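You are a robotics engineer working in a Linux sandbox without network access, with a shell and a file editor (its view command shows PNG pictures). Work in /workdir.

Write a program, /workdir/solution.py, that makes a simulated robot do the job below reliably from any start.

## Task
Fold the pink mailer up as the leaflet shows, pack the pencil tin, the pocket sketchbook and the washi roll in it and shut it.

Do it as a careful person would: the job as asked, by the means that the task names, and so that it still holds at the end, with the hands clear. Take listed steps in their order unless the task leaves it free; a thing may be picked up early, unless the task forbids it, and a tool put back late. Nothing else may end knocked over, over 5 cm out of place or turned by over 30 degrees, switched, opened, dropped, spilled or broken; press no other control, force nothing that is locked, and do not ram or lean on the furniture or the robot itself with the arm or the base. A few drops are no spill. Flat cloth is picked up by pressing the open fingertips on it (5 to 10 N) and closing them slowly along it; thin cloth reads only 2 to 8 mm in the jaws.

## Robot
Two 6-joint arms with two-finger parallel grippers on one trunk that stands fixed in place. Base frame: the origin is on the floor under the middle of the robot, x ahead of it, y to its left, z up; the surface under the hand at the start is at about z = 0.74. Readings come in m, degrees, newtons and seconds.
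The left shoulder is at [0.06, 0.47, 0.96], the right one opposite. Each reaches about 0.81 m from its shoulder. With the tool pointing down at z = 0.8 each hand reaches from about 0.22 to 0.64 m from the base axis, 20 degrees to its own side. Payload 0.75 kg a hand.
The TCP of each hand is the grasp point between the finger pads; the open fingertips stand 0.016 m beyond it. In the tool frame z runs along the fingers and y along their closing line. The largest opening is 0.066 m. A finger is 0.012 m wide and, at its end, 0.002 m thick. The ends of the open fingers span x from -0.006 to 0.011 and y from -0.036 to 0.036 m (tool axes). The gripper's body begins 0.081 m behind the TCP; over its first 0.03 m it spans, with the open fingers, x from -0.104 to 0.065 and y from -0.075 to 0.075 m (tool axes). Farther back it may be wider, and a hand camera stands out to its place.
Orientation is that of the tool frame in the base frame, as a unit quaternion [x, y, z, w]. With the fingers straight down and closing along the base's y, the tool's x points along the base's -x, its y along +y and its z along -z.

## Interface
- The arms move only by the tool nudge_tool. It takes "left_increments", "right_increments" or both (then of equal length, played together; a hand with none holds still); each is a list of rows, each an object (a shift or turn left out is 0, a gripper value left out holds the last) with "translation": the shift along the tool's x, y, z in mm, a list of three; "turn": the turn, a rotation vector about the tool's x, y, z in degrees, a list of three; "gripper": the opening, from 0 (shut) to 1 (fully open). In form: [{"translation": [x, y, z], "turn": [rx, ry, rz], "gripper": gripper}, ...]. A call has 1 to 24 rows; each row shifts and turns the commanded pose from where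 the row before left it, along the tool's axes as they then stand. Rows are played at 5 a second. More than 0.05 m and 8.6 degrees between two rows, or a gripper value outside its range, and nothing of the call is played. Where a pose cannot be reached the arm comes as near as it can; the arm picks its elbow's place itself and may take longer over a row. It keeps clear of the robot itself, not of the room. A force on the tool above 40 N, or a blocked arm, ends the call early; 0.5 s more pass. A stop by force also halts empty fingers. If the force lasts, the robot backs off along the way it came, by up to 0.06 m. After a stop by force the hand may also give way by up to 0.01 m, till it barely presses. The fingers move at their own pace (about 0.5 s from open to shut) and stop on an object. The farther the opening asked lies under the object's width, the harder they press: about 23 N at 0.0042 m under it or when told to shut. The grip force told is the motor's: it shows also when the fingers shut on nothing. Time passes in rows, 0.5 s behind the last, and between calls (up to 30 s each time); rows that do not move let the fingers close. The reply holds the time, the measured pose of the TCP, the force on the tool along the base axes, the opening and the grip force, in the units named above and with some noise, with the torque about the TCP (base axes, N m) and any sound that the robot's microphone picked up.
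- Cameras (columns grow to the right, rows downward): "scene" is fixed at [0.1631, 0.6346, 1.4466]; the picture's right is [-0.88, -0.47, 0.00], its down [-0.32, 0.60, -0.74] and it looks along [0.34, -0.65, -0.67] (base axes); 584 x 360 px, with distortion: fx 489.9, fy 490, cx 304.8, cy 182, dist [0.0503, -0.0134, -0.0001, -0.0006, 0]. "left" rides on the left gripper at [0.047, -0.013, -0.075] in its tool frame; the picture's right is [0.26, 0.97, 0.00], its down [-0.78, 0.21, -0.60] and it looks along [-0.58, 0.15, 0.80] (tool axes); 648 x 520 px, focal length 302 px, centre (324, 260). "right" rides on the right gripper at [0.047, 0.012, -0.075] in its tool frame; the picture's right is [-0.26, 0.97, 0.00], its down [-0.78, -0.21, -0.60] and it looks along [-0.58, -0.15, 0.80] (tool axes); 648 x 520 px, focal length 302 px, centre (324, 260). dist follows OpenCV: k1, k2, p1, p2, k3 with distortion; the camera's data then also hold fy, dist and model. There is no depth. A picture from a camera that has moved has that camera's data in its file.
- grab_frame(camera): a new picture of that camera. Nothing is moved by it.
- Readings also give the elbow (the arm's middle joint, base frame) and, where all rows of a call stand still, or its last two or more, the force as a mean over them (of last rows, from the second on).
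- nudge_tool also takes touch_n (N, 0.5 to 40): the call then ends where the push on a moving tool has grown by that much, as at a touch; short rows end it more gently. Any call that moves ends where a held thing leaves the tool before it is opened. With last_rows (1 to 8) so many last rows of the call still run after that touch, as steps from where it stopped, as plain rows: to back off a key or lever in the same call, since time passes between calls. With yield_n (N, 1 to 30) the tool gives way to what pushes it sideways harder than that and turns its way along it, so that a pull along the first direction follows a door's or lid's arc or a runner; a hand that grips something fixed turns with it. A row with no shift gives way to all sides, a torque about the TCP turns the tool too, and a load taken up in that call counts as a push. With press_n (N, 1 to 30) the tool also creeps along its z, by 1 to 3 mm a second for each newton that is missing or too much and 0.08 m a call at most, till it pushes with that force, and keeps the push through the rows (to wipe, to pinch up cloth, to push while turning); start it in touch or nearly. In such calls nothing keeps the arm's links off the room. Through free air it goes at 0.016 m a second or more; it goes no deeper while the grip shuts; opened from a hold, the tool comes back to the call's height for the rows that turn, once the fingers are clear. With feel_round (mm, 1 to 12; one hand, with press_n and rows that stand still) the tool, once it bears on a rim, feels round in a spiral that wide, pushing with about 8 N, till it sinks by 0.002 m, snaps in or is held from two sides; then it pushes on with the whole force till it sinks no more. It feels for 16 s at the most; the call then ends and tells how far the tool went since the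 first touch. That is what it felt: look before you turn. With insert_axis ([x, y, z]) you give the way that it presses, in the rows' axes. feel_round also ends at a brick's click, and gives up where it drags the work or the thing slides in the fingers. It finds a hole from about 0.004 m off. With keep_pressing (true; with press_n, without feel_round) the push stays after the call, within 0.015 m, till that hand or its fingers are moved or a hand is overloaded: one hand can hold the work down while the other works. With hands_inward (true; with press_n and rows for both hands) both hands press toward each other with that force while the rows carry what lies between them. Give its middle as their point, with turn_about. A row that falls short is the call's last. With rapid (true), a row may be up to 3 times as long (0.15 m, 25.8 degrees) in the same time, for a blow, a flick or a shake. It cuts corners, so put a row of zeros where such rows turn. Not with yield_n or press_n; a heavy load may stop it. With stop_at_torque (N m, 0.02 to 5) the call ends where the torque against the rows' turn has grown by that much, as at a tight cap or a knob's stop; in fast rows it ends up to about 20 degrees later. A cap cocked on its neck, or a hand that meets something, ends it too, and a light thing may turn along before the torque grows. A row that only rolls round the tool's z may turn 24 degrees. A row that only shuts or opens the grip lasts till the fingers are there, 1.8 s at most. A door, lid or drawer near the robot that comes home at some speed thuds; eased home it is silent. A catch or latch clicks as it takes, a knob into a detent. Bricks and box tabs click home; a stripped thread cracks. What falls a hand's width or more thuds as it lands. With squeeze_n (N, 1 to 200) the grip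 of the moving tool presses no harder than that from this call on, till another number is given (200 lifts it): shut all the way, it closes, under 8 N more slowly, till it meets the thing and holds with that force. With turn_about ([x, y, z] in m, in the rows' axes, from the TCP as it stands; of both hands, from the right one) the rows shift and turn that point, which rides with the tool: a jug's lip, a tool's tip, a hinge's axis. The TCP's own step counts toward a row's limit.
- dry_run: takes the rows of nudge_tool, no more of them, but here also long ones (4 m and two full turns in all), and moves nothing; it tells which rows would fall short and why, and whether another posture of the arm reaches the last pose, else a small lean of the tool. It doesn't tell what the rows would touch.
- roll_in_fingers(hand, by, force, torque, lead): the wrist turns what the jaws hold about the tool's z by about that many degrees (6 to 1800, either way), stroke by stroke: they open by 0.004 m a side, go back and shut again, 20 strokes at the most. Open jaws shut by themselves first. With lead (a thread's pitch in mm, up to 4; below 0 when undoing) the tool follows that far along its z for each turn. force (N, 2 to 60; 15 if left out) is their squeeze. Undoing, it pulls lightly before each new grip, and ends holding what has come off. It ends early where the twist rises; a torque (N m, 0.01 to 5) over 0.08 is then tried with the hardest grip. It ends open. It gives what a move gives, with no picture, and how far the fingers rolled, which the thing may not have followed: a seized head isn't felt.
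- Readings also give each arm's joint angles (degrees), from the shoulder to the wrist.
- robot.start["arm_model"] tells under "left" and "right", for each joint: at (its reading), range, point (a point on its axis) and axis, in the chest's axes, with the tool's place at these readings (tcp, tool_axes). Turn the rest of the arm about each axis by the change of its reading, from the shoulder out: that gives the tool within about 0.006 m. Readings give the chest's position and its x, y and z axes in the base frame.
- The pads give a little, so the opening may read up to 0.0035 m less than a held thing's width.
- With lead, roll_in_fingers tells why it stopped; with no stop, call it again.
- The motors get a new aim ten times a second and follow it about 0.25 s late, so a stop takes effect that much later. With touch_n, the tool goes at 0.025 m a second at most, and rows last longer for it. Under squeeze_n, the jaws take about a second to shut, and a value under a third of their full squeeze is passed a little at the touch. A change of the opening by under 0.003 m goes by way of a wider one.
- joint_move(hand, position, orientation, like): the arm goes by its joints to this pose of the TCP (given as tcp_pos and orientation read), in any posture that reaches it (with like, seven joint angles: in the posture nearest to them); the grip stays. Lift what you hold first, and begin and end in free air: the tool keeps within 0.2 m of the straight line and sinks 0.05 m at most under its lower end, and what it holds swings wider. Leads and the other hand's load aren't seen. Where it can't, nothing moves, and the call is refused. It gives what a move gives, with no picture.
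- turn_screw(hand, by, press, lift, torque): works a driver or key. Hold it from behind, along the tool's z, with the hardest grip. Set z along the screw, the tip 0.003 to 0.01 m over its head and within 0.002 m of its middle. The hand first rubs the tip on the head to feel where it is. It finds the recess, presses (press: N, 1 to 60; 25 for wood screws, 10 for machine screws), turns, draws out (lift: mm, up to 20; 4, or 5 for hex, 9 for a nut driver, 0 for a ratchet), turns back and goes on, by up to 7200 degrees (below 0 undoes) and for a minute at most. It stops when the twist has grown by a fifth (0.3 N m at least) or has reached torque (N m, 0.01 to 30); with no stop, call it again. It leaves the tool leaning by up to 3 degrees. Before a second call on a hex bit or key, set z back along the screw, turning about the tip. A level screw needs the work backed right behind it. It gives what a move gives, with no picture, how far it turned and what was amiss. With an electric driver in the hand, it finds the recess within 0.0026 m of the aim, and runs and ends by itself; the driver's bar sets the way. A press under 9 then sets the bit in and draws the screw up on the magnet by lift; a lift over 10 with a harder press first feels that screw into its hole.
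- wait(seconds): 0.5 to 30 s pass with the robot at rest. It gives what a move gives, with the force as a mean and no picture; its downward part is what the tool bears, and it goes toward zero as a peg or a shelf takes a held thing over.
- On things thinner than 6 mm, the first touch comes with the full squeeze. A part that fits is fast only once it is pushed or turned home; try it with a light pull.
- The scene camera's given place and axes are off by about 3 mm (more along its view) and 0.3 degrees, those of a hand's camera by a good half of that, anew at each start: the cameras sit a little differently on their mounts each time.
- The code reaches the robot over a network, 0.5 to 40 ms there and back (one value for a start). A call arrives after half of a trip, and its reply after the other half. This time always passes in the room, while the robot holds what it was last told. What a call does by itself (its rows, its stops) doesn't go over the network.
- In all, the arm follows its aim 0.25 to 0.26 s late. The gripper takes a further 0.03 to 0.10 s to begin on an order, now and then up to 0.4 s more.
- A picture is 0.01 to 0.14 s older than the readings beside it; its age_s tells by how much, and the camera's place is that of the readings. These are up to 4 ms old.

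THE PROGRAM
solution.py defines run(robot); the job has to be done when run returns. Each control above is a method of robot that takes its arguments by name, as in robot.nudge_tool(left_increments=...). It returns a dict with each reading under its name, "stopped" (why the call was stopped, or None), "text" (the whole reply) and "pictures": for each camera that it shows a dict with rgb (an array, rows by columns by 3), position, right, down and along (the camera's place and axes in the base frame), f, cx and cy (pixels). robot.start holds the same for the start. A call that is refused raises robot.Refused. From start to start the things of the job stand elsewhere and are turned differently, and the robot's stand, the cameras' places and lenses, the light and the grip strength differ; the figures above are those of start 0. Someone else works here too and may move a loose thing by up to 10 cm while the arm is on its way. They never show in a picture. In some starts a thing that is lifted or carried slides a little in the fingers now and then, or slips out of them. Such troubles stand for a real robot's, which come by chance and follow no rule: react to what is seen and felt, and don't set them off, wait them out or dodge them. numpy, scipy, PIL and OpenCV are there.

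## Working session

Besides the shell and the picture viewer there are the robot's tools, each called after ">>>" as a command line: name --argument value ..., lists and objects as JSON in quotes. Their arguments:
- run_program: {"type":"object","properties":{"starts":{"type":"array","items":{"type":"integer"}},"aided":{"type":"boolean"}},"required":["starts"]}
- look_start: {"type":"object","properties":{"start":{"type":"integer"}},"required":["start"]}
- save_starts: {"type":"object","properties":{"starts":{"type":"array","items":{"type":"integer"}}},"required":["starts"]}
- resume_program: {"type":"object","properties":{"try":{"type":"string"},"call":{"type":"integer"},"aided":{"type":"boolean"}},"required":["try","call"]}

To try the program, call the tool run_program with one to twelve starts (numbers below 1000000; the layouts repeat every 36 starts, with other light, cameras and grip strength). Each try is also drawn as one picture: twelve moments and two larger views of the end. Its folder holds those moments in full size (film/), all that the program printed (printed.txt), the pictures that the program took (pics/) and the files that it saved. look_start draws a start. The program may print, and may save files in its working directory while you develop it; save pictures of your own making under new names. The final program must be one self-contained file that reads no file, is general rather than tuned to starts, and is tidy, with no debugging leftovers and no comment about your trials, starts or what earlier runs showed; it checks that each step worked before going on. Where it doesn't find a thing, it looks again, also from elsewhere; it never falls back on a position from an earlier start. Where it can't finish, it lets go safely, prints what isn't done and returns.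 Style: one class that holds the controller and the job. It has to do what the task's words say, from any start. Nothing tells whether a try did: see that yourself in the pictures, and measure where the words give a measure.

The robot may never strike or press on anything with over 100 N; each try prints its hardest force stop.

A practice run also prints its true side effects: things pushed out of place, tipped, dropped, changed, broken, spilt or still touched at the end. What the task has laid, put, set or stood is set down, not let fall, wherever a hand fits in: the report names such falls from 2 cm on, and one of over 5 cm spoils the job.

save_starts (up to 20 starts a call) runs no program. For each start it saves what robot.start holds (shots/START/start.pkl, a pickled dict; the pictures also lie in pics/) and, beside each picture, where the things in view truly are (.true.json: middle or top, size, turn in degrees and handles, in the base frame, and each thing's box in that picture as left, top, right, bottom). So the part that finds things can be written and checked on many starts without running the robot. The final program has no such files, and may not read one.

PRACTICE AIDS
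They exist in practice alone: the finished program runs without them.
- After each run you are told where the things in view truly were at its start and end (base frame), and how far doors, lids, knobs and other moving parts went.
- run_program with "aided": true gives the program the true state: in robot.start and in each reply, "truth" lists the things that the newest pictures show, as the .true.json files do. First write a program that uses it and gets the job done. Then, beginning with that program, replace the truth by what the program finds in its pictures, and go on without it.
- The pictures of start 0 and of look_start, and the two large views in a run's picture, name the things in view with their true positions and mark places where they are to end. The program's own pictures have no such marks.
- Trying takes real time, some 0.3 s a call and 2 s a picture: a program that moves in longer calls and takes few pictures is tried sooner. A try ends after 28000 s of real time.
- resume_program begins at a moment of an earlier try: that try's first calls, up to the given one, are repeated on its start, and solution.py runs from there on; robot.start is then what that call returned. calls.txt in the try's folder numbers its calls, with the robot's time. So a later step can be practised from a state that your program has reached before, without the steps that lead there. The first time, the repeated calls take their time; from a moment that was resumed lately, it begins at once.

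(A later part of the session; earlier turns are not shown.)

```bash
cd /workdir; sed -n 255,290p src/c_job.py; cat src/b_motion.py
```

```text
                if again and outer < 90:
                    w, turn = at(90, top, inner), [panel_poses({**self.fold, names[0]: a})[names[0]] for a in (outer, 90)]
                    return Way(turn[0] @ inv(turn[1]) @ w.pose, w.gap, np.zeros(3), fold)
                lean = np.interp(outer + top + inner, (60, 100, 180, 240, 266), (46, 36, 20, 8, 0))
                R = spin(X, np.interp(lean, (20, 36), (tilt, early))) @ aim(pointing(90 + 90 * s, lean), -s * finger * X)
                point, T = self.placed(names[2], (192 * s, y), fold)
                gap = np.clip((86 - s * point[0]) / np.cos(np.radians(lean)), 13, OPEN)
                w = way(point, R, gap, finger, T[:3, 2] * 2, fold)
                return touching(w, apply(T, patch(names[2], 192 * s, y)), -T[:3, 2], finger)

            ways = list(itertools.starmap(at, stages))
            near = shifted(ways[0], s * 10 * X + again * 6 * Z)
            return [shifted(near, s * 30 * X + 20 * Z + again * 10 * Z), near, *ways]

        ways = self.roomiest(hand, itertools.starmap(stroke, itertools.product((8, 0), (16, 8), (0, -8, 8), (s, -s))), names)
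        self.work(hand, ways)
        self.move(hand, ways[2:], 55, rest=1)
        self.fold.update(ways[-1].fold)
        self.say('rolled', self.opening(hand), self.miss(hand))
        return [shifted(w, 0) for w in ways]

    def seat(self, hand, braced):
        """Pinches the rolled wall, leaning out of the way of the other hand, which presses its ridge till the tab clicks."""
        s, far, names = SIDE[hand], OTHER[hand], tuple(f'{hand} {part}' for part in SIDE_WALL)
        upright = aim(-Z, X * np.sign(self.here(hand).pose[0, 1]))
        alongs = [pointing(90 - s * (90 - azimuth), tilt) for tilt in (24, 32, 16, 40) for azimuth in (-15, -30, 0, -45)]
        turns = [aim(along, np.cross(along, spin(Z, yaw) @ X)) for along in alongs for yaw in (0, 180, 25, -25, 155, 205)]
        presses = np.array([way(np.array([76 * s, y, 68.5]), R).pose for R in turns for y in (24, 36, 12)])
        room = np.min([self.reach(far, presses, 0), self.reach(far, presses @ frame(p=-45 * Z), 0),
                       hand_distance(presses, 0, card_points(self.fold), BODY) - 5,
                       hand_distance(presses, 0, card_points(self.fold, names), FINGERS) + 2], 0)
        options = []
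        for tilt, y in itertools.product((32, 24, 40, 46), (0, -8, 8, 16)):
            pinch = way(np.array([80 * s, y, 35]), spin(X, tilt) @ upright, 20)
            free = np.minimum(room, min(8, self.clearance(hand, [pinch], names) + 4))
            for sunk, allowed in (0, 0), (45, 6):
class Packer:
    """Controller and job."""

    def __init__(self, robot):
        self.robot, self.now = robot, robot.start
        self.offsets = {h: np.zeros(6) for h in HANDS}
        self.mount = {camera: np.eye(4) for camera in CAMERAS}
        self.table_colour = {camera: np.array([5.2, 0, -.09]) for camera in CAMERAS}
        self.box = np.eye(4)
        self.fold = dict.fromkeys(CREASES, 0.)
        self.ahead, self.front, self.rear = X, -np.inf, np.inf
        self.tray, self.places, self.packed, self.latched = None, {}, [], []
        self.holding = self.way_out = self.carrying = None
        self.clicks, self.cut_short = 0, set()
        self.commanded, self.goal, self.force, self.going, self.bias, self.trim, self.learning = ({} for _ in range(7))
        self.gap = dict.fromkeys(HANDS, OPEN)
        self.nips = {name: np.array([6.5 if name == 'right inner wall' else 4, 2.2]) for name in EDGES}  # outer finger: off the edge, dip
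        self.take_readings(*HANDS)

    # ------------------------------------------------------------ moving

    def joints(self, hand):
        return np.delete(np.array(self.now[f'{hand}_joint angles'], float), 2)

    def reading(self, hand):
        return frame(Rotation.from_quat(self.now[f'{hand}_orientation']).as_matrix(), np.array(self.now[f'{hand}_tcp_pos']) * 1000)

    def correction(self, hand, q, offsets):
        return forward(hand, q + offsets) @ inv(forward(hand, q))

    def pose(self, hand):
        """Where the tool truly is."""
        return self.correction(hand, self.joints(hand), self.offsets[hand]) @ self.reading(hand)

    def opening(self, hand):
        return max(0., self.now[f'{hand}_finger_gap'] * 1000)

    def here(self, hand):
        return Way(inv(self.box) @ self.goal[hand], self.gap[hand], self.box[:3, :3].T @ self.force[hand], {})

    def miss(self, hand):
        """From the fingertips' goal to where they are, in the box frame."""
        return self.box[:3, :3].T @ (apply(self.pose(hand), TIP) - apply(self.goal[hand], TIP))

    def take_readings(self, *hands):
        """At the start and after a stop the arms are commanded so that they stay where they are."""
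        for hand in hands:
            q = inverse(hand, self.reading(hand))
            self.commanded[hand], self.goal[hand] = forward(hand, q - .87 * sag(hand, q)), self.pose(hand)
            self.force[hand], self.learning[hand] = np.zeros(3), .5
            self.going[hand], self.bias[hand], self.trim[hand] = np.zeros((3, 6))

    def command(self, hand, T, force):
        """The pose to ask for so that the soft joints bring the tool to T, pushing with that force."""
        q = inverse(hand, T)
        self.going[hand] = np.clip(self.going[hand] + (q - inverse(hand, self.goal[hand])) / .12, -1, 1)
        self.goal[hand], self.force[hand] = T, force
        asked = (q - self.offsets[hand] - sag(hand, q) + self.bias[hand] + self.trim[hand]
                 + DEAD_BAND * self.going[hand] + tip_jacobian(hand, q).T @ force / STIFFNESS)
        return forward(hand, np.clip(asked, LIMITS[0] + .4, LIMITS[1] - .4))

    def recover(self, hand):
        """If a hand in free air is far from its goal, the command was cut short: goes on from where the hand is."""
        lost = norm(self.miss(hand)) > 9 or apart(self.pose(hand), self.goal[hand])[1] > 2.5
        if lost:
            self.say('RECOVER', hand, self.miss(hand), apart(self.pose(hand), self.goal[hand])[1])
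            self.goal[hand] = self.pose(hand)
            self.commanded[hand] = self.command(hand, self.goal[hand], np.zeros(3))
        return lost

    def rows(self, hand, ways, speed):
        """The rows that lead through waypoints, each with the number of the waypoint that it leads to."""
        rows = []
        for number, w in enumerate(ways):
            A, B, gap = self.goal[hand], self.box @ w.pose, self.gap[hand]
            start, end = self.force[hand], self.box[:3, :3] @ w.force
            far, turn = apart(A, B)
            swing = np.abs(inverse(hand, B) - inverse(hand, A)).max()
            n = int(np.ceil(max(far / speed * 5, turn / 7, swing / 10, .01)))
            for t in np.arange(1, n + 1) / n:
                last, asked = self.commanded[hand], self.command(hand, between(A, B, t), start + (end - start) * t)
                cuts = int(max(np.array(apart(last, asked)) / [49, 8.5])) + 1
                step = inv(last) @ between(last, asked, 1 / cuts)
                for _ in range(cuts):
                    shift = self.commanded[hand][:3, :3].T @ (asked[:3, 3] - last[:3, 3]) / cuts
                    self.commanded[hand] = self.commanded[hand] @ frame(step[:3, :3], shift)
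                    wanted = gap + (w.gap - gap) * t
                    if abs(wanted - self.gap[hand]) > 3.1 or t == 1 and w.gap in (0, OPEN):
                        self.gap[hand] = wanted
                    rows.append(({'translation': shift.tolist(), 'turn': rotvec(step[:3, :3]).tolist(),
                                  'gripper': float(np.clip(self.gap[hand] / OPEN, 0, 1))}, number))
        return rows

    def move(self, hand, ways, speed=120., rest=0, **options):
        """Plays waypoints, and then so many rows that stand still."""
        rows = self.rows(hand, ways, speed) + [({}, len(ways) - 1)] * rest
        for first in range(0, len(rows), 24):
            self.now = self.robot.nudge_tool(**{f'{hand}_increments': [row for row, _ in rows[first:first + 24]]}, **options)
            self.clicks += 'heard: click' in self.now['text']
            if self.now['stopped']:
                self.take_readings(*HANDS)
                row = re.search(r'row (\d+).*left the tool', self.now['stopped'])
                if self.carrying or not row:
                    raise Halt(self.now['stopped'])
                return self.move(hand, ways[rows[min(first + int(row[1]), len(rows)) - 1][1]:], speed, rest, **options)
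            if 'out of reach' in self.now['text']:
                self.cut_short.add(hand)
                raise Halt(f'the {hand} arm fell short')

    def remedy(self, hand, miss):
        """The small turns of the first three joints that take the fingertips back by miss."""
        J = np.radians(tip_jacobian(hand, inverse(hand, self.goal[hand]))) * (np.arange(6) < 3)
        return np.linalg.solve(J.T @ J + np.eye(6), J.T @ self.box[:3, :3] @ -miss)

    def settle(self, hand, within=1.2, tries=3, weights=(1, 1, 1)):
        """Takes out the error that the joints' friction leaves."""
        for _ in range(tries):
            miss = self.miss(hand) * weights
            if norm(miss) < within:
                return
            turns = self.remedy(hand, miss)
            turns *= np.abs(turns) > .06
            self.trim[hand] = np.clip(self.trim[hand] + .7 * turns, -.7, .7)
            self.going[hand] = np.where(turns, np.sign(turns), self.going[hand])
            self.move(hand, [self.here(hand)])

    # ------------------------------------------------------------ planning

    def reach(self, hand, poses, gap):
        """How far each of a stack of poses keeps from the joints' limits, the robot itself, the leaflet and the table."""
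        q = inverse(hand, self.box @ poses)
        room = np.minimum(q - LIMITS[0], LIMITS[1] - q).min(1)
        able = room > -25
        points = apply(self.box @ poses[able], thinned(hand_points(np.eye(4), gap), 12))
        room[able] = np.min([room[able], (points[..., ::2] - PLATFORM).max(2).min(1) - 14, self.from_leaflet(points).min(1),
                             norm(points[..., :2] - SHOULDER[hand][:2], axis=2).min(1) - 110,
                             hand_points(poses[able], gap, BODY)[..., 2].min(1) - 8], 0)
        return room

    def from_leaflet(self, points):
        height = points[..., 2] - TABLE
        return np.maximum(self.rear + .3 * height - points @ self.ahead, height - 275)

    def things(self):
        """Points of the tray and of what lies outside the box, in the box frame."""
        places = [self.tray] + [place for name, place in self.places.items() if name not in (*self.packed, self.carrying)]
        return apply(inv(self.box), np.concatenate([np.zeros((0, 3))] + [outline_points(place) for place in places if place]))

    def arm_points(self, hand, w):
        """Points of the hand and of its forearm, with a margin."""
        elbow, wrist = apply(inv(self.box), chain(hand, inverse(hand, self.box @ w.pose))[1][2:4])
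        return np.r_[hand_points(w.pose, w.gap), widened(np.linspace(wrist, elbow, 12), 38)]

    def obstacles(self):
        return np.r_[card_shell(self.fold), self.things()]

    def clearance(self, hand, ways, touched=(), floor=-np.inf):
        """The least room along a stroke; the fingers may meet the panels that they work on."""
        ways = [w for w, last in zip(ways, [None] + ways) if not last or apart(w.pose, last.pose)[0] > 2]
        poses, gap = np.array([w.pose for w in ways]), max(w.gap for w in ways)
        room = self.reach(hand, poses, gap).min()
        if room <= floor or np.abs(np.diff(inverse(hand, self.box @ poses), axis=0)).max(initial=0) > 100:
            return -np.inf
        room = min(room, hand_distance(poses, gap, self.things()).min())
        if self.holding == OTHER[hand] and room > floor:
            room = min(room, hand_distance(poses, gap, self.arm_points(self.holding, self.here(self.holding))).min() - 4)
        for w in ways[::-1]:
            if room > floor:
                fold = {**self.fold, **w.fold}
                room = min(room, hand_distance(w.pose, w.gap, card_points(fold), BODY) - 5,
                           hand_distance(w.pose, w.gap, card_points(fold, tuple(touched)), FINGERS) + 2)
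        return room

    def ranked(self, hand, strokes, touched=(), enough=10.):
        """Strokes with their room, the roomiest first; among those with enough, the earlier one."""
        rated, floor = [], -8.
        for stroke in strokes:
            room = min(enough, self.clearance(hand, stroke, touched, floor))
            if room > floor:
                rated.append((room, stroke))
                floor = max(floor, room - 6)
        return sorted(rated, key=lambda pair: -pair[0])

    def roomiest(self, hand, strokes, touched):
        rated = self.ranked(hand, strokes, touched)
        if not rated:
            raise Halt(f'the {touched[0]} is out of reach')
        self.say('room', hand, touched[0], rated[0][0])
        return rated[0][1]

    def holds(self, hand, spots):
        """Poses for pressing on the card with shut fingers, the liked ones first, and the room that each has by itself."""
        turns = [aim(pointing(90 + 90 * SIDE[hand] + turn, tilt), spin(Z, roll) @ X) for tilt, turn, roll in itertools.product(
            (24, 32, 16, 40, 8, 48), (0, 15, -15, 30, -30, 50, -50, 75, -75), range(0, 360, 30))]
        poses = np.array([way(np.array([*spot, CARD][:3]) + Z * sole(R), R).pose for spot in spots for R in turns])
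        room = 3 * (LIMITS[1, 1] - 3 - inverse(hand, self.box @ poses)[:, 1])
        for moved in poses, poses @ frame(p=-70 * Z):
            room[room > -8] = np.minimum(room[room > -8], self.reach(hand, moved[room > -8], 0))
        return poses[room > -8], room[room > -8]

    def best_hold(self, poses, room, cloud, enough=10.):
        """The first of these poses with enough room from the cloud, else the roomiest."""
        room, level = np.minimum(room, enough), apply(poses, TIP[None])[:, 0, 2].min(initial=99) + 8
        cloud, shell = [points[points[:, 2] > level] for points in (cloud, card_shell(self.fold))]
        for cell in 40, 16:
            room[room > -8] = np.minimum(room[room > -8], hand_distance(poses[room > -8], 0, thinned(cloud, cell)))
        best, fine = (-8., None), thinned(cloud, 5)
        for i in np.argsort(-room, kind='stable'):
            if room[i] <= best[0]:
                break
            w = Way(poses[i], 0., np.zeros(3), {})
            approach = np.array([drawn_back(w, far).pose for far in (15, 30, 45, 60, 75)])
            free = min(room[i], hand_distance(w.pose, 0, fine), hand_distance(approach, 0, shell).min())
            best = max(best, (free, w), key=lambda pair: pair[0])
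        return best

    def route(self, hand, contacts, others, avoid):
        """The roomiest smooth run of poses in which shut fingertips stand on the card, one for each (panel, point, fold)."""
        runs, costs, last = np.zeros((1, 0, 4, 4)), np.zeros(1), None
        for i, (name, point, fold) in enumerate(contacts):
            fold = {**self.fold, **fold}
            T = panel_poses(fold)[name]
            poses = against(name, T, point, 16)
            room = np.minimum(self.reach(hand, poses, 0), 3 * (apply(poses, SKIN[::30])[..., 2].min(1) - 2))
            if i < len(contacts) * .6:
                room = np.minimum(room, self.reach(hand, frame(p=-8 * (i == 0) * T[:3, 2]) @ poses @ frame(p=-35 * Z), 0) + 2)
            for cloud, parts, margin in ((others, slice(None), 0), (card_points(fold), BODY, 5), (card_points(fold, (name,)), FINGERS, -2)):
                poses, room = poses[room > -6], room[room > -6]
                room = np.minimum(room, hand_distance(poses, 0, cloud, parts) - margin)
            if not len(poses):
                raise Halt(f'the {name} is out of reach')
            q = inverse(hand, self.box @ poses)
            steps = costs + (((q[:, None] - (q[:, None] if last is None else last)) / [10, 10, 10, 25, 15, 25]) ** 2).sum(2)
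            runs = np.concatenate([runs[steps.argmin(1)], poses[:, None]], 1)
            costs, last = steps.min(1) + 8 * np.exp(-room / 4) - 2 * poses[:, :3, 2] @ T[:3, 2], q
            costs += np.maximum(0, 8 - hand_distance(poses, 0, avoid)) * (1 if i < len(contacts) * .6 else .2)
        return runs[costs.argmin()]

    def plan(self, hand, strokes, spots, touched=()):
        """The best pair of a stroke for one hand and a hold for the other; without spots, that one stays as it is."""
        if not spots:
            return self.roomiest(hand, strokes, touched), None
        self.let_go()
        best, holds = (-8., None, None), self.holds(OTHER[hand], spots)
        for room, stroke in self.ranked(hand, strokes, touched, 5.)[:12]:
            if room <= best[0] + 1:
                break
            swept = thinned(np.concatenate([self.arm_points(hand, w) for w in stroke]), 12)
            cloud = np.concatenate([widened(swept, 8), self.obstacles()] + [card_points({**self.fold, **w.fold}) for w in stroke])
            free, hold = self.best_hold(*holds, cloud, room)
            if free > best[0]:
                best = free, stroke, hold
        if best[1] is None:
            raise Halt('no room for the hands')
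        self.say('plan', hand, round(best[0], 1), 'hold', apply(best[2].pose, TIP), best[2].pose[:3, 2] * 100)
        return best[1:]

    def parked(self, hand):
        return Way(inv(self.box) @ frame(aim(-Z, Y), [330, -330 * SIDE[hand], 1020]), self.gap[hand], np.zeros(3), {})

    def travel(self, hand, to):
        """Goes by the joints to a waypoint in free air, round the card and the other hand."""
        def leg(a, b):
            qa, qb = inverse(hand, self.box @ a.pose), inverse(hand, self.box @ b.pose)
            n = int(max(np.abs(qb - qa).max() / 9.5, *(np.array(apart(a.pose, b.pose)) / [32, 6.6]))) + 1
            return [Way(inv(self.box) @ forward(hand, qa + (qb - qa) * t), a.gap + (b.gap - a.gap) * t, np.zeros(3), {})
                    for t in np.arange(1, n + 1) / n]

        def room(path):
            poses, gap = np.array([w.pose for w in path]), max(w.gap for w in path)
            return min(self.reach(hand, poses, gap).min() + 12, hand_distance(poses, gap, cloud).min(), hand_points(poses, gap)[..., 2].min() - 10)

        if hand in self.cut_short:
            self.cut_short.remove(hand)
            self.recover(hand)
        start = self.here(hand)
        cloud = np.r_[self.obstacles(), self.arm_points(OTHER[hand], self.here(OTHER[hand]))]
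        if self.carrying:
            cloud = thinned(widened(cloud, 22), 9)
        outward = unit(self.box[:3, :3].T @ (SHOULDER[hand] - self.box[:3, 3]) * [1, 1, 0])
        lifts = [[]] + [[Z * up + outward * out] for up, out in ((60, 10), (120, 40), (60, 90), (170, 90))]
        needed = min(14, room([start, to]) - 1)
        best = -np.inf, None
        for via, a, b in sorted(itertools.product(([], [self.parked(hand)]), lifts, lifts),
                                key=lambda r: 250 * len(r[0]) + sum(map(norm, r[1] + r[2]))):
            stops = [start] + [shifted(start, s) for s in a] + via + [shifted(to, s) for s in b] + [to]
            path = sum(map(leg, stops[:-1], stops[1:]), [])
            best = max(best, (room(path), path), key=lambda pair: pair[0])
            if best[0] >= needed:
                break
        self.say('travel', hand, round(best[0]), round(needed), len(best[1]))
        self.trim[hand] = np.zeros(6)
        self.move(hand, best[1], 200, rest=1)
        if self.recover(hand):
            self.move(hand, [to], rest=1)
        self.bias[hand] += self.learning[hand] * self.remedy(hand, np.clip(self.miss(hand), -7, 7))
        self.learning[hand] = max(.15, self.learning[hand] * .7)

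    def make_way(self, hand, ways):
        """Parks the other hand if it is free and in the way of these waypoints."""
        other = OTHER[hand]
        swept = np.concatenate([self.arm_points(hand, w) for w in ways])
        if other != self.holding and hand_distance(self.here(other).pose, self.gap[other], swept) < 39:
            self.travel(other, self.parked(other))

    def back_off(self):
        """Lets go of the card and takes both hands away from it."""
        self.carrying = None
        self.let_go()
        for hand in HANDS:
            w = self.here(hand)
            if hand_distance(w.pose, w.gap, self.obstacles()) < 12 or apply(w.pose, TIP)[2] < 40:
                w = shifted(w, 0)._replace(gap=min(OPEN, self.opening(hand) + 14))
                self.move(hand, [w], rest=2, squeeze_n=200)
                self.move(hand, [drawn_back(w, 70)], 50)

    # ------------------------------------------------------------ holding the card down

    def bear_down(self, hand, w, force, limit=33.):
        """Presses with that force, or less where the joints' friction would take the reading over the limit; gives the force."""
        self.move(hand, [shifted(w, 0), w._replace(force=-8 * Z)], 30, rest=1)
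        force = min(force, 8 + limit - norm(self.now[f'{hand}_force']))
        self.move(hand, [w._replace(force=-force * Z)])
        return force

    def hold(self, hand, w, force=14.):
        self.travel(hand, drawn_back(w, 75))
        self.move(hand, [drawn_back(w, 10)])
        self.settle(hand, 2.5, 2, (1, 1, 0))
        self.bear_down(hand, w, force)
        self.holding = hand

    def let_go(self):
        hand, ways = self.holding, self.way_out
        self.holding = self.way_out = None
        if ways:
            self.move(hand, ways[:1], 50, rest=2)
            self.move(hand, ways[1:], 70)
        elif hand:
            self.goal[hand] = self.pose(hand)
            w = self.here(hand)
            self.move(hand, [shifted(w, Z * 2), shifted(w, Z * 10)], 30)
            self.move(hand, [drawn_back(w, 75)])
```

```bash
cd /workdir; cat dev/harness.py; sed -n 1,140p src/a_geom.py
```

```text
import sys, pickle, traceback, time, os, glob
sys.path.insert(0, '/workdir/dev')
PARTS = sorted(f for f in os.listdir('/workdir/src') if f.endswith('.py'))
SOURCE = '\n'.join(open('/workdir/src/' + f).read() for f in PARTS)
open(f'/tmp/joined{os.getpid()}.py', 'w').write(SOURCE); os.replace(f'/tmp/joined{os.getpid()}.py', '/tmp/joined.py')
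exec(compile(SOURCE, '/tmp/joined.py', 'exec'))
cv2.setNumThreads(1)
np.set_printoptions(precision=1, suppress=True, linewidth=200)
def ab(k): return ''.join(w[0] for w in k.split()).upper()
def mm(T): T = T.copy(); T[:3, 3] *= 1000; return T

class Counting:
    def __init__(s, robot, dev): s.r, s.dev, s.start, s.Refused = robot, dev, robot.start, getattr(robot, 'Refused', Exception)
    def __getattr__(s, k):
        def call(**a):
            o = getattr(s.r, k)(**a); d = s.dev; d.n += 1
            for l in o.get('text', '').split('\n'):
                if k != 'grab_frame' and (':' not in l[:22] and 'joints allow' not in l and 'stopped' not in l or 'sound' in l or 'heard' in l): d.say('NOTE', l[:160])
            if o.get('stopped'): d.say('STOP', o['stopped'][11:85])
            if k != 'grab_frame':
                d.now = o
                for h in HANDS:
                    if h + '_increments' in a: d.say('.', h[0], len(a[h + '_increments']), 'F', np.array(o[h + '_force']), 'ask', d.force[h], 'tip', apply(inv(d.box) @ d.pose(h), TIP), 'miss', d.miss(h), 'gap', d.opening(h), 'bias', d.bias[h][:3])
            else:
                t = {t['name'].replace('pink mailer ', ''): t for t in o.get('truth', [])}
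                d.truth = t if a['camera'] == 'scene' else {**d.truth, **t}
                pic = dict(o['pictures'][a['camera']]); pic['rgb'] = cv2.imencode('.png', pic['rgb'])[1]
                pickle.dump(dict(n=d.n, cam=a['camera'], pic=pic, truth=t, state=d.state(),
                                 now={k: v for k, v in d.now.items() if k not in ('pictures', 'truth', 'text')}), d.log); d.log.flush()
            return o
        return call

def true_state(truth, fold):
    fold = {**fold, **{k: t['now'] for k, t in truth.items() if k in CREASES}}
    m = truth.get('pink mailer')
    if not m: return fold, None
    A, B, yaw = [[0, 0]], [np.array(m['centre'][:2]) * 1000], m['yaw']
    for k, t in truth.items():
        if k in CREASES and PANELS[k].parent == 'base':
            A.append(PANELS[k].hinge[:2]); B.append(np.array(t['pivot'][:2]) * 1000)
    A, B = np.array(A), np.array(B); a, b = A - A.mean(0), B - B.mean(0)
    if len(A) > 3: yaw += np.clip(wrap(np.degrees(np.arctan2((a[:, 0] * b[:, 1] - a[:, 1] * b[:, 0]).sum(), (a * b).sum())) - yaw), -.5, .5)
    return fold, planar(*(B.mean(0) - spin(Z, yaw)[:2, :2] @ A.mean(0)), yaw)

class Dev(Packer):
    def __init__(s, robot, resume=None):
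        s.n, s.log, s.f, s.t0, s.truth, s.stage, s.O = 0, open('log.pkls', 'wb'), open('out.txt', 'w', buffering=1), time.time(), {}, 0, np.eye(4)
        super().__init__(Counting(robot, s))
        if resume: s.__dict__.update(pickle.load(open(glob.glob(f'/workdir/runs/{resume[0]}*')[0] + f'/state{resume[1]}.pkl', 'rb')))
    def state(s): return {k: v for k, v in s.__dict__.items() if k not in ('robot', 'now', 'log', 'f', 't0', 'truth', 'seen')}
    watch = ('braced', 'rolled', 'released', 'press', 'wing pressed', 'lid held', 'bent', 'lowered', 'on lid', 'shut')
    def say(s, *a):
        if a[0] in s.watch and 'truth' in s.robot.start and (a[0] != 'press' or a[2] in (6, 16, 26)): a += (s.angles(a[0]),)
        s.tell(*a)
    def angles(s, what):
        s.peek(); keys = 'FW BW LOW LWT LIW LFE LBE' if not s.latched else 'FW BW ROW RWT RIW RFE RBE' if len(s.latched) < 2 else 'FW BW L TF LLW RLW'
        return ' '.join(f'{ab(k)}={t["now"]:.0f}' for k, t in s.truth.items() if k in CREASES and ab(k) in keys.split())
    def tell(s, *a): print(s.n, *[round(float(x), 1) if isinstance(x, float) else str(x)[:40] if isinstance(x, Halt) and 'stopped' in str(x) else x for x in a], file=s.f)
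    def mark(s, name=''):
        pickle.dump(s.state(), open(f'state{s.n}.pkl', 'wb')); s.say('MARK', name or '', f'{time.time() - s.t0:.0f}s cpu{time.process_time():.0f}')
    def peek(s, *cams):
        s.truth = {}
        for c in cams or ['scene']: s.robot.grab_frame(camera=c)
        fold, box = true_state(s.truth, s.fold)
        D = inv(s.box) @ s.O @ box if box is not None else np.eye(4)
        return ' '.join(f'{ab(k)}={v:.0f}' for k, v in fold.items() if abs(v - s.fold[k]) > 1.4) + f' | {D[0, 3]:.0f} {D[1, 3]:.0f} {heading(D[:, 0]):.1f} t{s.truth.get("pink mailer", {}).get("tilt")}'
    def survey(s, shots):
        super().survey(shots)
        _, box = true_state({t['name'].replace('pink mailer ', ''): t for t in s.robot.start.get('truth', [])}, s.fold)
        if box is not None: s.O = s.box @ inv(box); s.say('frame', s.box[:2, 3] - box[:2, 3], heading(s.O[:, 0]))
        s.say('survey', heading(s.ahead), s.front, s.rear, s.tray.pose[:2, 3], heading(s.tray.pose[:, 0]))
    def checked(s, fit, moved):
        fold, box = true_state(s.truth, fit.fold)
        a, n = sum(fit.found.values()); D = inv(s.box) @ fit.box
        text = ' '.join(f'{ab(k)}={v:.0f}' + (f'(!{fold[k]:.0f})' if abs(v - fold[k]) > 3 else '') for k, v in fit.fold.items()
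                        if k in moved or abs(v - s.fold[k]) > 3 or abs(v - fold[k]) > 3)
        if box is not None:
            E = inv(s.O @ box) @ fit.box; text += f' err {E[0, 3]:.1f} {E[1, 3]:.1f} {heading(E[:, 0]):.1f}' + (f' TILT {s.truth["pink mailer"]["tilt"]}' if s.truth['pink mailer']['tilt'] > 1 else '')
        s.say('LOOK', f'{a:.0f}/{n:.0f} ({fit.box[0, 3]:.0f},{fit.box[1, 3]:.0f},{heading(fit.box[:, 0]):.0f}) d({D[0, 3]:.0f},{D[1, 3]:.0f},{heading(D[:, 0]):.0f})', text)
    def go(s, last=8):
        for s.stage, (name, step) in list(enumerate(s.steps()))[s.stage:last]:
            s.mark('STAGE ' + name); step()
        s.stage += 1; s.say('FINISHED')

def dev(resume=None, cls=None):
    def deco(f):
        def run(robot):
            d = (cls or Dev)(robot, resume)
            try: f(d)
            except Halt as e: d.say('HALT', e)
            except Exception: d.say('\n'.join(l[:150] for l in traceback.format_exc().split('\n') if '^^' not in l)[-700:])
            d.mark('end')
        return run
    return deco

def read_log(run):
    f, out = open(glob.glob(f'/workdir/runs/{run}*')[0] + '/log.pkls', 'rb'), []
    try:
        while True: out.append(pickle.load(f))
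    except (EOFError, pickle.UnpicklingError): return out
def picture(e): return dict(e['pic'], rgb=cv2.imdecode(e['pic']['rgb'], 1))

class Stepping(Dev):
    cams = ('scene',)
    def press_through(s, hand, ways, hold, force, back):
        s.work(hand, ways, hold, force)
        for w in ways[2:]:
            s.move(hand, [w], 70); s.fold.update(w.fold)
            s.say('W', {ab(k): round(v) for k, v in w.fold.items()}, round(w.gap), round(s.opening(hand)), s.miss(hand), s.peek(*[hand if c == 'hand' else c for c in s.cams]))
"""Folds the roll-end mailer, packs it and shuts it. Lengths are in mm, angles in degrees, forces in N.

Box frame: origin under the middle of the base, x to the right side wall, y to the lid, z up.
"""
import functools
import itertools
import re
from collections import namedtuple

import cv2
import numpy as np
from scipy.optimize import least_squares
from scipy.spatial import ConvexHull
from scipy.spatial.transform import Rotation

inv, norm = np.linalg.inv, np.linalg.norm
X, Y, Z = np.eye(3)
Halt = RuntimeError

# ---------------------------------------------------------------- the robot

HANDS = ('left', 'right')
OTHER = {'left': 'right', 'right': 'left'}
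SIDE = {'left': -1, 'right': 1}
SHOULDER = {'left': np.array([60., 470, 960]), 'right': np.array([60., -470, 960])}
SENSE = {'left': np.array([-1., 1, 1, -1, 1, -1]), 'right': np.ones(6)}
UPPER_ARM, BEND, FOREARM, HAND = np.hypot(300, 60), np.arctan2(60, 300), 300., 199.7
LIMITS = np.array([[-170, -100, 36, -168, 14, -166], [170, 68, 172, 168, 121, 166]], float)
DEAD_BAND = np.array([.1, .81, .39, .14, .15, .17])
STIFFNESS = np.array([1150, 4600, 4000, 900, 1100, 200.])  # N mm a degree
TIP, OPEN = np.array([4., 0, 16]), 66.
TABLE, PLATFORM = 740., (170., 833.)


def unit(v):
    return np.asarray(v, float) / norm(v)


def spin(axis, angle):
    return cv2.Rodrigues(np.asarray(axis, float) * np.radians(angle))[0]


def rotvec(R):
    return Rotation.from_matrix(R).as_rotvec(degrees=True)


def frame(R=np.eye(3), p=0):
    T = np.eye(4)
    T[:3, :3], T[:3, 3] = R, p
    return T


def planar(x, y, yaw, z=TABLE):
    return frame(spin(Z, yaw), [x, y, z])


def heading(v):
    return np.degrees(np.arctan2(v[1], v[0]))


def wrap(angle, period=360):
    return (angle + period / 2) % period - period / 2


def apply(T, points):
    """Points moved by a pose, or by each of a stack of poses."""
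    return np.asarray(points, float) @ T[..., :3, :3].swapaxes(-1, -2) + (T[:3, 3] if T.ndim == 2 else T[:, None, :3, 3])


def between(A, B, t):
    return frame(A[:3, :3] @ spin(rotvec(A[:3, :3].T @ B[:3, :3]), t), A[:3, 3] + (B[:3, 3] - A[:3, 3]) * t)


def apart(A, B):
    """Distance and angle between two poses."""
    return norm(A[:3, 3] - B[:3, 3]), np.degrees(np.arccos(np.clip((np.sum(A[:3, :3] * B[:3, :3]) - 1) / 2, -1, 1)))


def pointing(azimuth, tilt):
    """The direction that is tilt off straight down, toward azimuth."""
    a, t = np.radians([azimuth, tilt])
    return np.array([np.sin(t) * np.cos(a), np.sin(t) * np.sin(a), -np.cos(t)])


def aim(along, closing):
    z = unit(along)
    y = unit(closing - z * np.dot(closing, z))
    return np.stack([np.cross(y, z), y, z], 1)


def basic(k, angle):
    R = np.eye(3)
    i, j = (k + 1) % 3, (k + 2) % 3
    R[i, i] = R[j, j] = np.cos(angle)
    R[j, i] = np.sin(angle)
    R[i, j] = -R[j, i]
    return R


def chain(hand, q):
    """Joint axes, a point on each, and the tool's pose."""
    a = np.radians(q) * SENSE[hand]
    turret = basic(2, a[0])
    elbow = SHOULDER[hand] + turret @ basic(1, a[1]) @ [60, 0, 300]
    fore = turret @ basic(1, a[1] + a[2] - np.pi / 2)
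    wrist = elbow + fore[:, 0] * FOREARM
    rolled = fore @ basic(0, a[3])
    last = rolled @ basic(1, a[4]) @ basic(0, a[5])
    axes = np.array([Z, turret[:, 1], turret[:, 1], fore[:, 0], rolled[:, 1], last[:, 0]]) * SENSE[hand][:, None]
    points = np.array([SHOULDER[hand], SHOULDER[hand], elbow, wrist, wrist, wrist])
    return axes, points, frame(last @ basic(1, np.pi / 2), wrist + last[:, 0] * HAND)


def forward(hand, q):
    return chain(hand, q)[2]


def inverse(hand, T):
    """Joint angles for a tool pose or a stack of them; out of reach the elbow comes out straight, beyond LIMITS."""
    x, y, z, p = T[..., :3, :].T
    w = (p.T - z.T * HAND - SHOULDER[hand]).T
    bend = np.arccos(np.clip(((w * w).sum(0) - UPPER_ARM ** 2 - FOREARM ** 2) / (2 * UPPER_ARM * FOREARM), -1, 1))
    a0, a2 = np.arctan2(w[1], w[0]), bend + BEND
    a1 = (np.arctan2(np.hypot(w[0], w[1]), w[2]) - BEND
          - np.arctan2(FOREARM * np.sin(bend), UPPER_ARM + FOREARM * np.cos(bend)))

    def along_forearm(v, pitch=a1 + a2):
        return (v[0] * np.cos(a0) + v[1] * np.sin(a0)) * np.sin(pitch) + v[2] * np.cos(pitch)

    wrist = (np.arctan2(z[1] * np.cos(a0) - z[0] * np.sin(a0), along_forearm(z, a1 + a2 + np.pi / 2)),
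             np.arccos(np.clip(along_forearm(z), -1, 1)), np.arctan2(along_forearm(y), -along_forearm(x)))
    return np.degrees([a0, a1, a2, *wrist]).T * SENSE[hand]


def tip_jacobian(hand, q):
    axes, points, T = chain(hand, q)
    return np.cross(axes, apply(T, TIP) - points).T


def sag(hand, q):
```

```bash
cd /workdir; sed -n 140,344p src/a_geom.py; sed -n 240,258p src/c_job.py
```

```text
def sag(hand, q):
    """How far the joints give way under the part of the arm's weight that the motors leave to them."""
    axes, points, T = chain(hand, q)
    moments = 8.8 * (points[2] - points) * (np.arange(6) < 2)[:, None] + 4.6 * (points[3] - points) + 1.4 * (T[:3, 3] - points)
    return -np.cross(axes, moments)[:, 2] / STIFFNESS


def corners(xs, ys, zs):
    return np.array(list(itertools.product(xs, ys, zs)), float)


@functools.lru_cache(None)
def gripper(gap):
    """The hand as convex parts, the two fingers first: for each its planes and points along its edges."""
    g = gap / 2
    shapes = [np.r_[corners((-1.5, 9.5), (s * g, s * (g + 2.5)), (16,)),
                    corners((-27, 29), (s * (g + 4), s * (g + 25)), (-45, -72))] for s in (1, -1)]
    shapes += [corners((-26, 28), (-75, 75), (-99, -73)), corners((-34, 34), (-32, 32), (-230, -80)),
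               corners((-110, -35), (-24, 24), (-137, -95)), corners((30, 63), (-26, 26), (-97, -68))]
    parts = []
    for shape in shapes:
        planes = np.unique(ConvexHull(shape).equations.round(5), axis=0)
        lies = np.abs(shape @ planes[:, :3].T + planes[:, 3]) < .01
        edges = [np.linspace(shape[i], shape[j], int(norm(shape[i] - shape[j]) / 16) + 2)
                 for i, j in itertools.combinations(range(len(shape)), 2) if (lies[i] & lies[j]).sum() >= 2]
        parts.append((planes, np.unique(np.concatenate(edges).round(2), axis=0)))
    return parts


FINGERS, BODY = slice(2), slice(2, None)


def hand_points(T, gap, parts=slice(None)):
    return apply(T, np.concatenate([points for _, points in gripper(round(gap))[parts]]))


def hand_distance(T, gap, cloud, parts=slice(None)):
    """For a pose or each of a stack, how far the points of a cloud stay from the hand; below 0 inside it."""
    if T.ndim == 2:
        return hand_distance(T[None], gap, cloud, parts)[0]
    if not len(T):
        return np.zeros(0)
    if len(T) > 64:
        return np.concatenate([hand_distance(T[i:i + 64], gap, cloud, parts) for i in range(0, len(T), 64)])
    back, least = inv(T), np.full(len(T), 40.)
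    for planes, points in gripper(round(gap))[parts]:
        span = apply(T, points[::3]).reshape(-1, 3)
        near = cloud[((cloud > span.min(0) - 55) & (cloud < span.max(0) + 55)).all(1)]
        heights = (planes @ back).astype(np.float32) @ np.c_[near, np.ones(len(near))].T.astype(np.float32)
        least = np.minimum(least, heights.max(1).min(1, initial=40))
    return least


def thinned(cloud, cell):
    return cloud[np.unique((cloud / cell).round() @ [1e6, 1e3, 1], return_index=True)[1]]


# ---------------------------------------------------------------- the mailer

Panel = namedtuple('Panel', 'parent hinge out outline')
CARD = 3.
KEEPS = .57  # the share of a fold that the card keeps


def blank():
    """The panels of the flat blank: parent, a point of the crease, the way out from it, and the outline."""
    def both(half):
        return half + [(-x, y) for x, y in half[::-1]]

    def placed(outline, sx, sy=1):
        return [(x * sx, y * sy) for x, y in outline]

    ear = [(80, 54.5), (123, 54.5), (127.1, 58), (127.1, 96.3), (102.7, 110.7), (80, 112.4)]
    wing = [(72, 116), (84, 119.3), (97.3, 126.6), (112.4, 140.7), (125.8, 159), (125.8, 188.3), (72, 207.7)]
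    panels = {'base': (None, (0, 0), Y, both([(83.2, -51.5), (83.2, 51.5)])),
              'front wall': ('base', (0, -51.5), -Y, both([(80, -51.5), (80, -114.3)])),
              'back wall': ('base', (0, 51.5), Y, both([(80, 51.5), (80, 114.6)])),
              'lid': ('back wall', (0, 114.6), Y, both([(72, 114.6), (72, 214.4)])),
              'tuck flap': ('lid', (0, 214.4), Y, both([(67.3, 214.4), (67.3, 252), (64.4, 261), (57.7, 267.3), (49, 270.5)]))}
    for side, s in SIDE.items():
        for name, parent, x, outline in (
                ('front ear', 'front wall', 80, placed(ear, s, -1)),
                ('back ear', 'back wall', 80, placed(ear, s)),
                ('lid wing', 'lid', 72, placed(wing, s)),
                ('outer wall', 'base', 83.2, placed([(83.2, -53), (146.4, -53), (146.4, 53), (83.2, 53)], s)),
                ('wall top', f'{side} outer wall', 146.4, placed([(146.4, -48.5), (153.1, -48.7), (153.1, 48.7), (146.4, 48.5)], s)),
                ('inner wall', f'{side} wall top', 153.1, placed([(153.1, -48.7), (214, -45.9), (214, 45.9), (153.1, 48.7)], s))):
            panels[f'{side} {name}'] = (parent, (x * s, 0), X * s, outline)
    return {name: Panel(parent, np.array([*hinge, CARD / 2]), out, np.array(outline, float))
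            for name, (parent, hinge, out, outline) in panels.items()}


PANELS = blank()
CREASES = list(PANELS)[1:]
ENDS, WALLS = ('front', 'back'), ('front wall', 'back wall')
SIDE_WALL = ('outer wall', 'wall top', 'inner wall', 'front ear', 'back ear')
EDGES = {'front wall': [(30, -114.3), (-30, -114.3)], 'right lid wing': [(125.8, 174)],
         **{f'{side} inner wall': [(214 * s, 0), (214 * s, 22), (214 * s, -22)] for side, s in SIDE.items()}}  # where flaps are taken
LID = ('lid', 'tuck flap', 'left lid wing', 'right lid wing')


def by_fold(function):
    """Remembers what a function gave for the latest crease angles."""
    cached = functools.lru_cache(400)(lambda angles, *more: function(dict(zip(CREASES, angles)), *more))
    return lambda fold, *more: cached(tuple(fold[name] for name in CREASES), *more)


@by_fold
def panel_poses(fold):
    """For each panel the map from the flat blank into the box frame."""
    poses = {'base': np.eye(4)}
    for name in CREASES:
        panel = PANELS[name]
        R = spin((panel.out[1], -panel.out[0], 0), fold[name])
        poses[name] = poses[panel.parent] @ frame(R, panel.hinge - R @ panel.hinge)
    return poses


@functools.lru_cache(None)
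def panel_points(name):
    outline = PANELS[name].outline
    rim = [np.linspace(a, b, int(norm(a - b) / 5) + 2)[:-1] for a, b in zip(outline, np.roll(outline, -1, 0))]
    grid = corners(*[np.arange(lo, hi, 11) for lo, hi in zip(outline.min(0), outline.max(0))], [1])
    points = np.concatenate(rim + [grid[(grid @ ConvexHull(outline).equations.T).max(1) < -3, :2]])
    return np.c_[points, np.full(len(points), CARD / 2)]


@by_fold
def card_points(fold, without=()):
    """Points of the panels that stand clear of the table."""
    poses = panel_poses(fold)
    points = np.concatenate([apply(poses[name], panel_points(name)) for name in CREASES if name not in without])
    return points[points[:, 2] > 5]


def widened(cloud, by):
    """A cloud with a margin, which may differ from point to point."""
    return np.concatenate([cloud + step * by for step in np.r_[np.eye(3), -np.eye(3)]])


@by_fold
def card_shell(fold):
    """The panels with a margin that grows with the height, as the doubt about their place does."""
    points = card_points(fold)
    return thinned(np.r_[points, widened(points, np.clip(points[:, 2:] / 5 - 10, 0, 14))], 7)


Way = namedtuple('Way', 'pose gap force fold')


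def way(tip, R, gap=0., finger=0, force=(0, 0, 0), fold=None):
    """A waypoint in the box frame, by the tip of one finger (1, -1) or the point between the tips (0)."""
    return Way(frame(R, tip - R @ (TIP + Y * finger * gap / 2)), gap, np.array(force, float), fold or {})


def shifted(w, by):
    return w._replace(pose=frame(p=by) @ w.pose, force=np.zeros(3))


def drawn_back(w, far):
    return shifted(w, unit(Z - w.pose[:3, 2]) * far)


TURNS = np.array([frame(aim(pointing(azimuth, tilt), spin(Z, azimuth + roll) @ X))
                  for tilt, azimuth, roll in itertools.product(range(10, 65, 9), range(0, 360, 12), range(0, 360, 30))])

SKIN = np.concatenate([np.linspace((x0, y * 2.5, 16), (x1, y * 29, -45), 30) for x0, x1 in ((-1.5, -27), (9.5, 29)) for y in (1, -1)])


def against(name, T, point, spread):
    """The poses in which shut fingers touch the outer face of a panel that lies at T, or its edge, near a point of it."""
    local = frame(T[:3, :3].T) @ TURNS
    local = local[local[:, 2, 2] > -.4]
    local[:, :3, 3] = [*point, 0] - local[:, :3, :3] @ TIP
    skin, sides = apply(local, SKIN), ConvexHull(PANELS[name].outline).equations
    height = np.where((skin[..., :2] @ sides[:, :2].T + sides[:, 2]).max(2) < 0, skin[..., 2], -np.inf)
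    local[:, 2, 3] -= height.max(1)
    return T @ local[norm(skin[np.arange(len(skin)), height.argmax(1), :2] - point, axis=1) < spread]


def sole(R, gap=0.):
    """How far the lowest corner of a fingertip (of both, if shut) lies under the tip's middle."""
    return 5 * abs(R[2, 0]) + (0 if gap else 2.5 * abs(R[2, 1]))


@functools.lru_cache(None)
def patch(name, x, y):
    """Dense points of a panel's outer face round one of its points."""
    outline = PANELS[name].outline
    rim = [np.linspace(a, b, int(norm(a - b) / 1.5) + 2) for a, b in zip(outline, np.roll(outline, -1, 0))]
    grid = corners(*[np.arange(-21, 22, 1.5) + c for c in (x, y)], [1])
    points = np.concatenate(rim + [grid[(grid @ ConvexHull(outline).equations.T).max(1) < 0, :2]])
    return np.c_[points, np.zeros(len(points))]


def touching(w, cloud, away, finger=0):
    """The waypoint moved along away till its finger (0: both) just touches the cloud."""
    local, along = (cloud - w.pose[:3, 3]) @ w.pose[:3, :3], away @ w.pose[:3, :3]
    shifts = []
    for planes, _ in gripper(round(w.gap))[{1: slice(1), -1: slice(1, 2), 0: FINGERS}[finger]]:
        rate = planes[:, :3] @ along + 1e-9
        t = (local @ planes[:, :3].T + planes[:, 3]) / rate
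        enter, leave = t[:, rate > 0].max(1), t[:, rate < 0].min(1)
        shifts += list(leave[enter <= leave])
    return w._replace(pose=frame(p=away * max(shifts, default=0)) @ w.pose)
        self.say('lid', self.miss(hand))
        self.move(hand, ways[8:])
        self.fold['lid'] = to * KEEPS

    def roll_over(self, hand):
        """Rolls a raised side wall over its ears: one finger takes the inner wall round, the other backs the outer wall."""
        s, names = SIDE[hand], [f'{hand} {part}' for part in SIDE_WALL]
        first = np.array([self.fold[name] for name in names[:3]])
        again = first[1:].sum() > 60
        stages = [*np.linspace((first[0], 30, 66), (90, 30, 66), 4)] if again else [*np.linspace(first, np.maximum(first, (90, 35, 38)), 5), (90, 46, 50)]
        stages += [(90, 57, 63), (90, 66, 76), (90, 70, 88), (90, 68, 100), (90, 68, 108)]

        def stroke(early, tilt, y, finger):
            def at(outer, top, inner):
                fold = dict(zip(names, (outer, top, inner, 90, 90) if outer > 80 else (outer, top, inner)))
                if again and outer < 90:
                    w, turn = at(90, top, inner), [panel_poses({**self.fold, names[0]: a})[names[0]] for a in (outer, 90)]
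                    return Way(turn[0] @ inv(turn[1]) @ w.pose, w.gap, np.zeros(3), fold)
                lean = np.interp(outer + top + inner, (60, 100, 180, 240, 266), (46, 36, 20, 8, 0))
```

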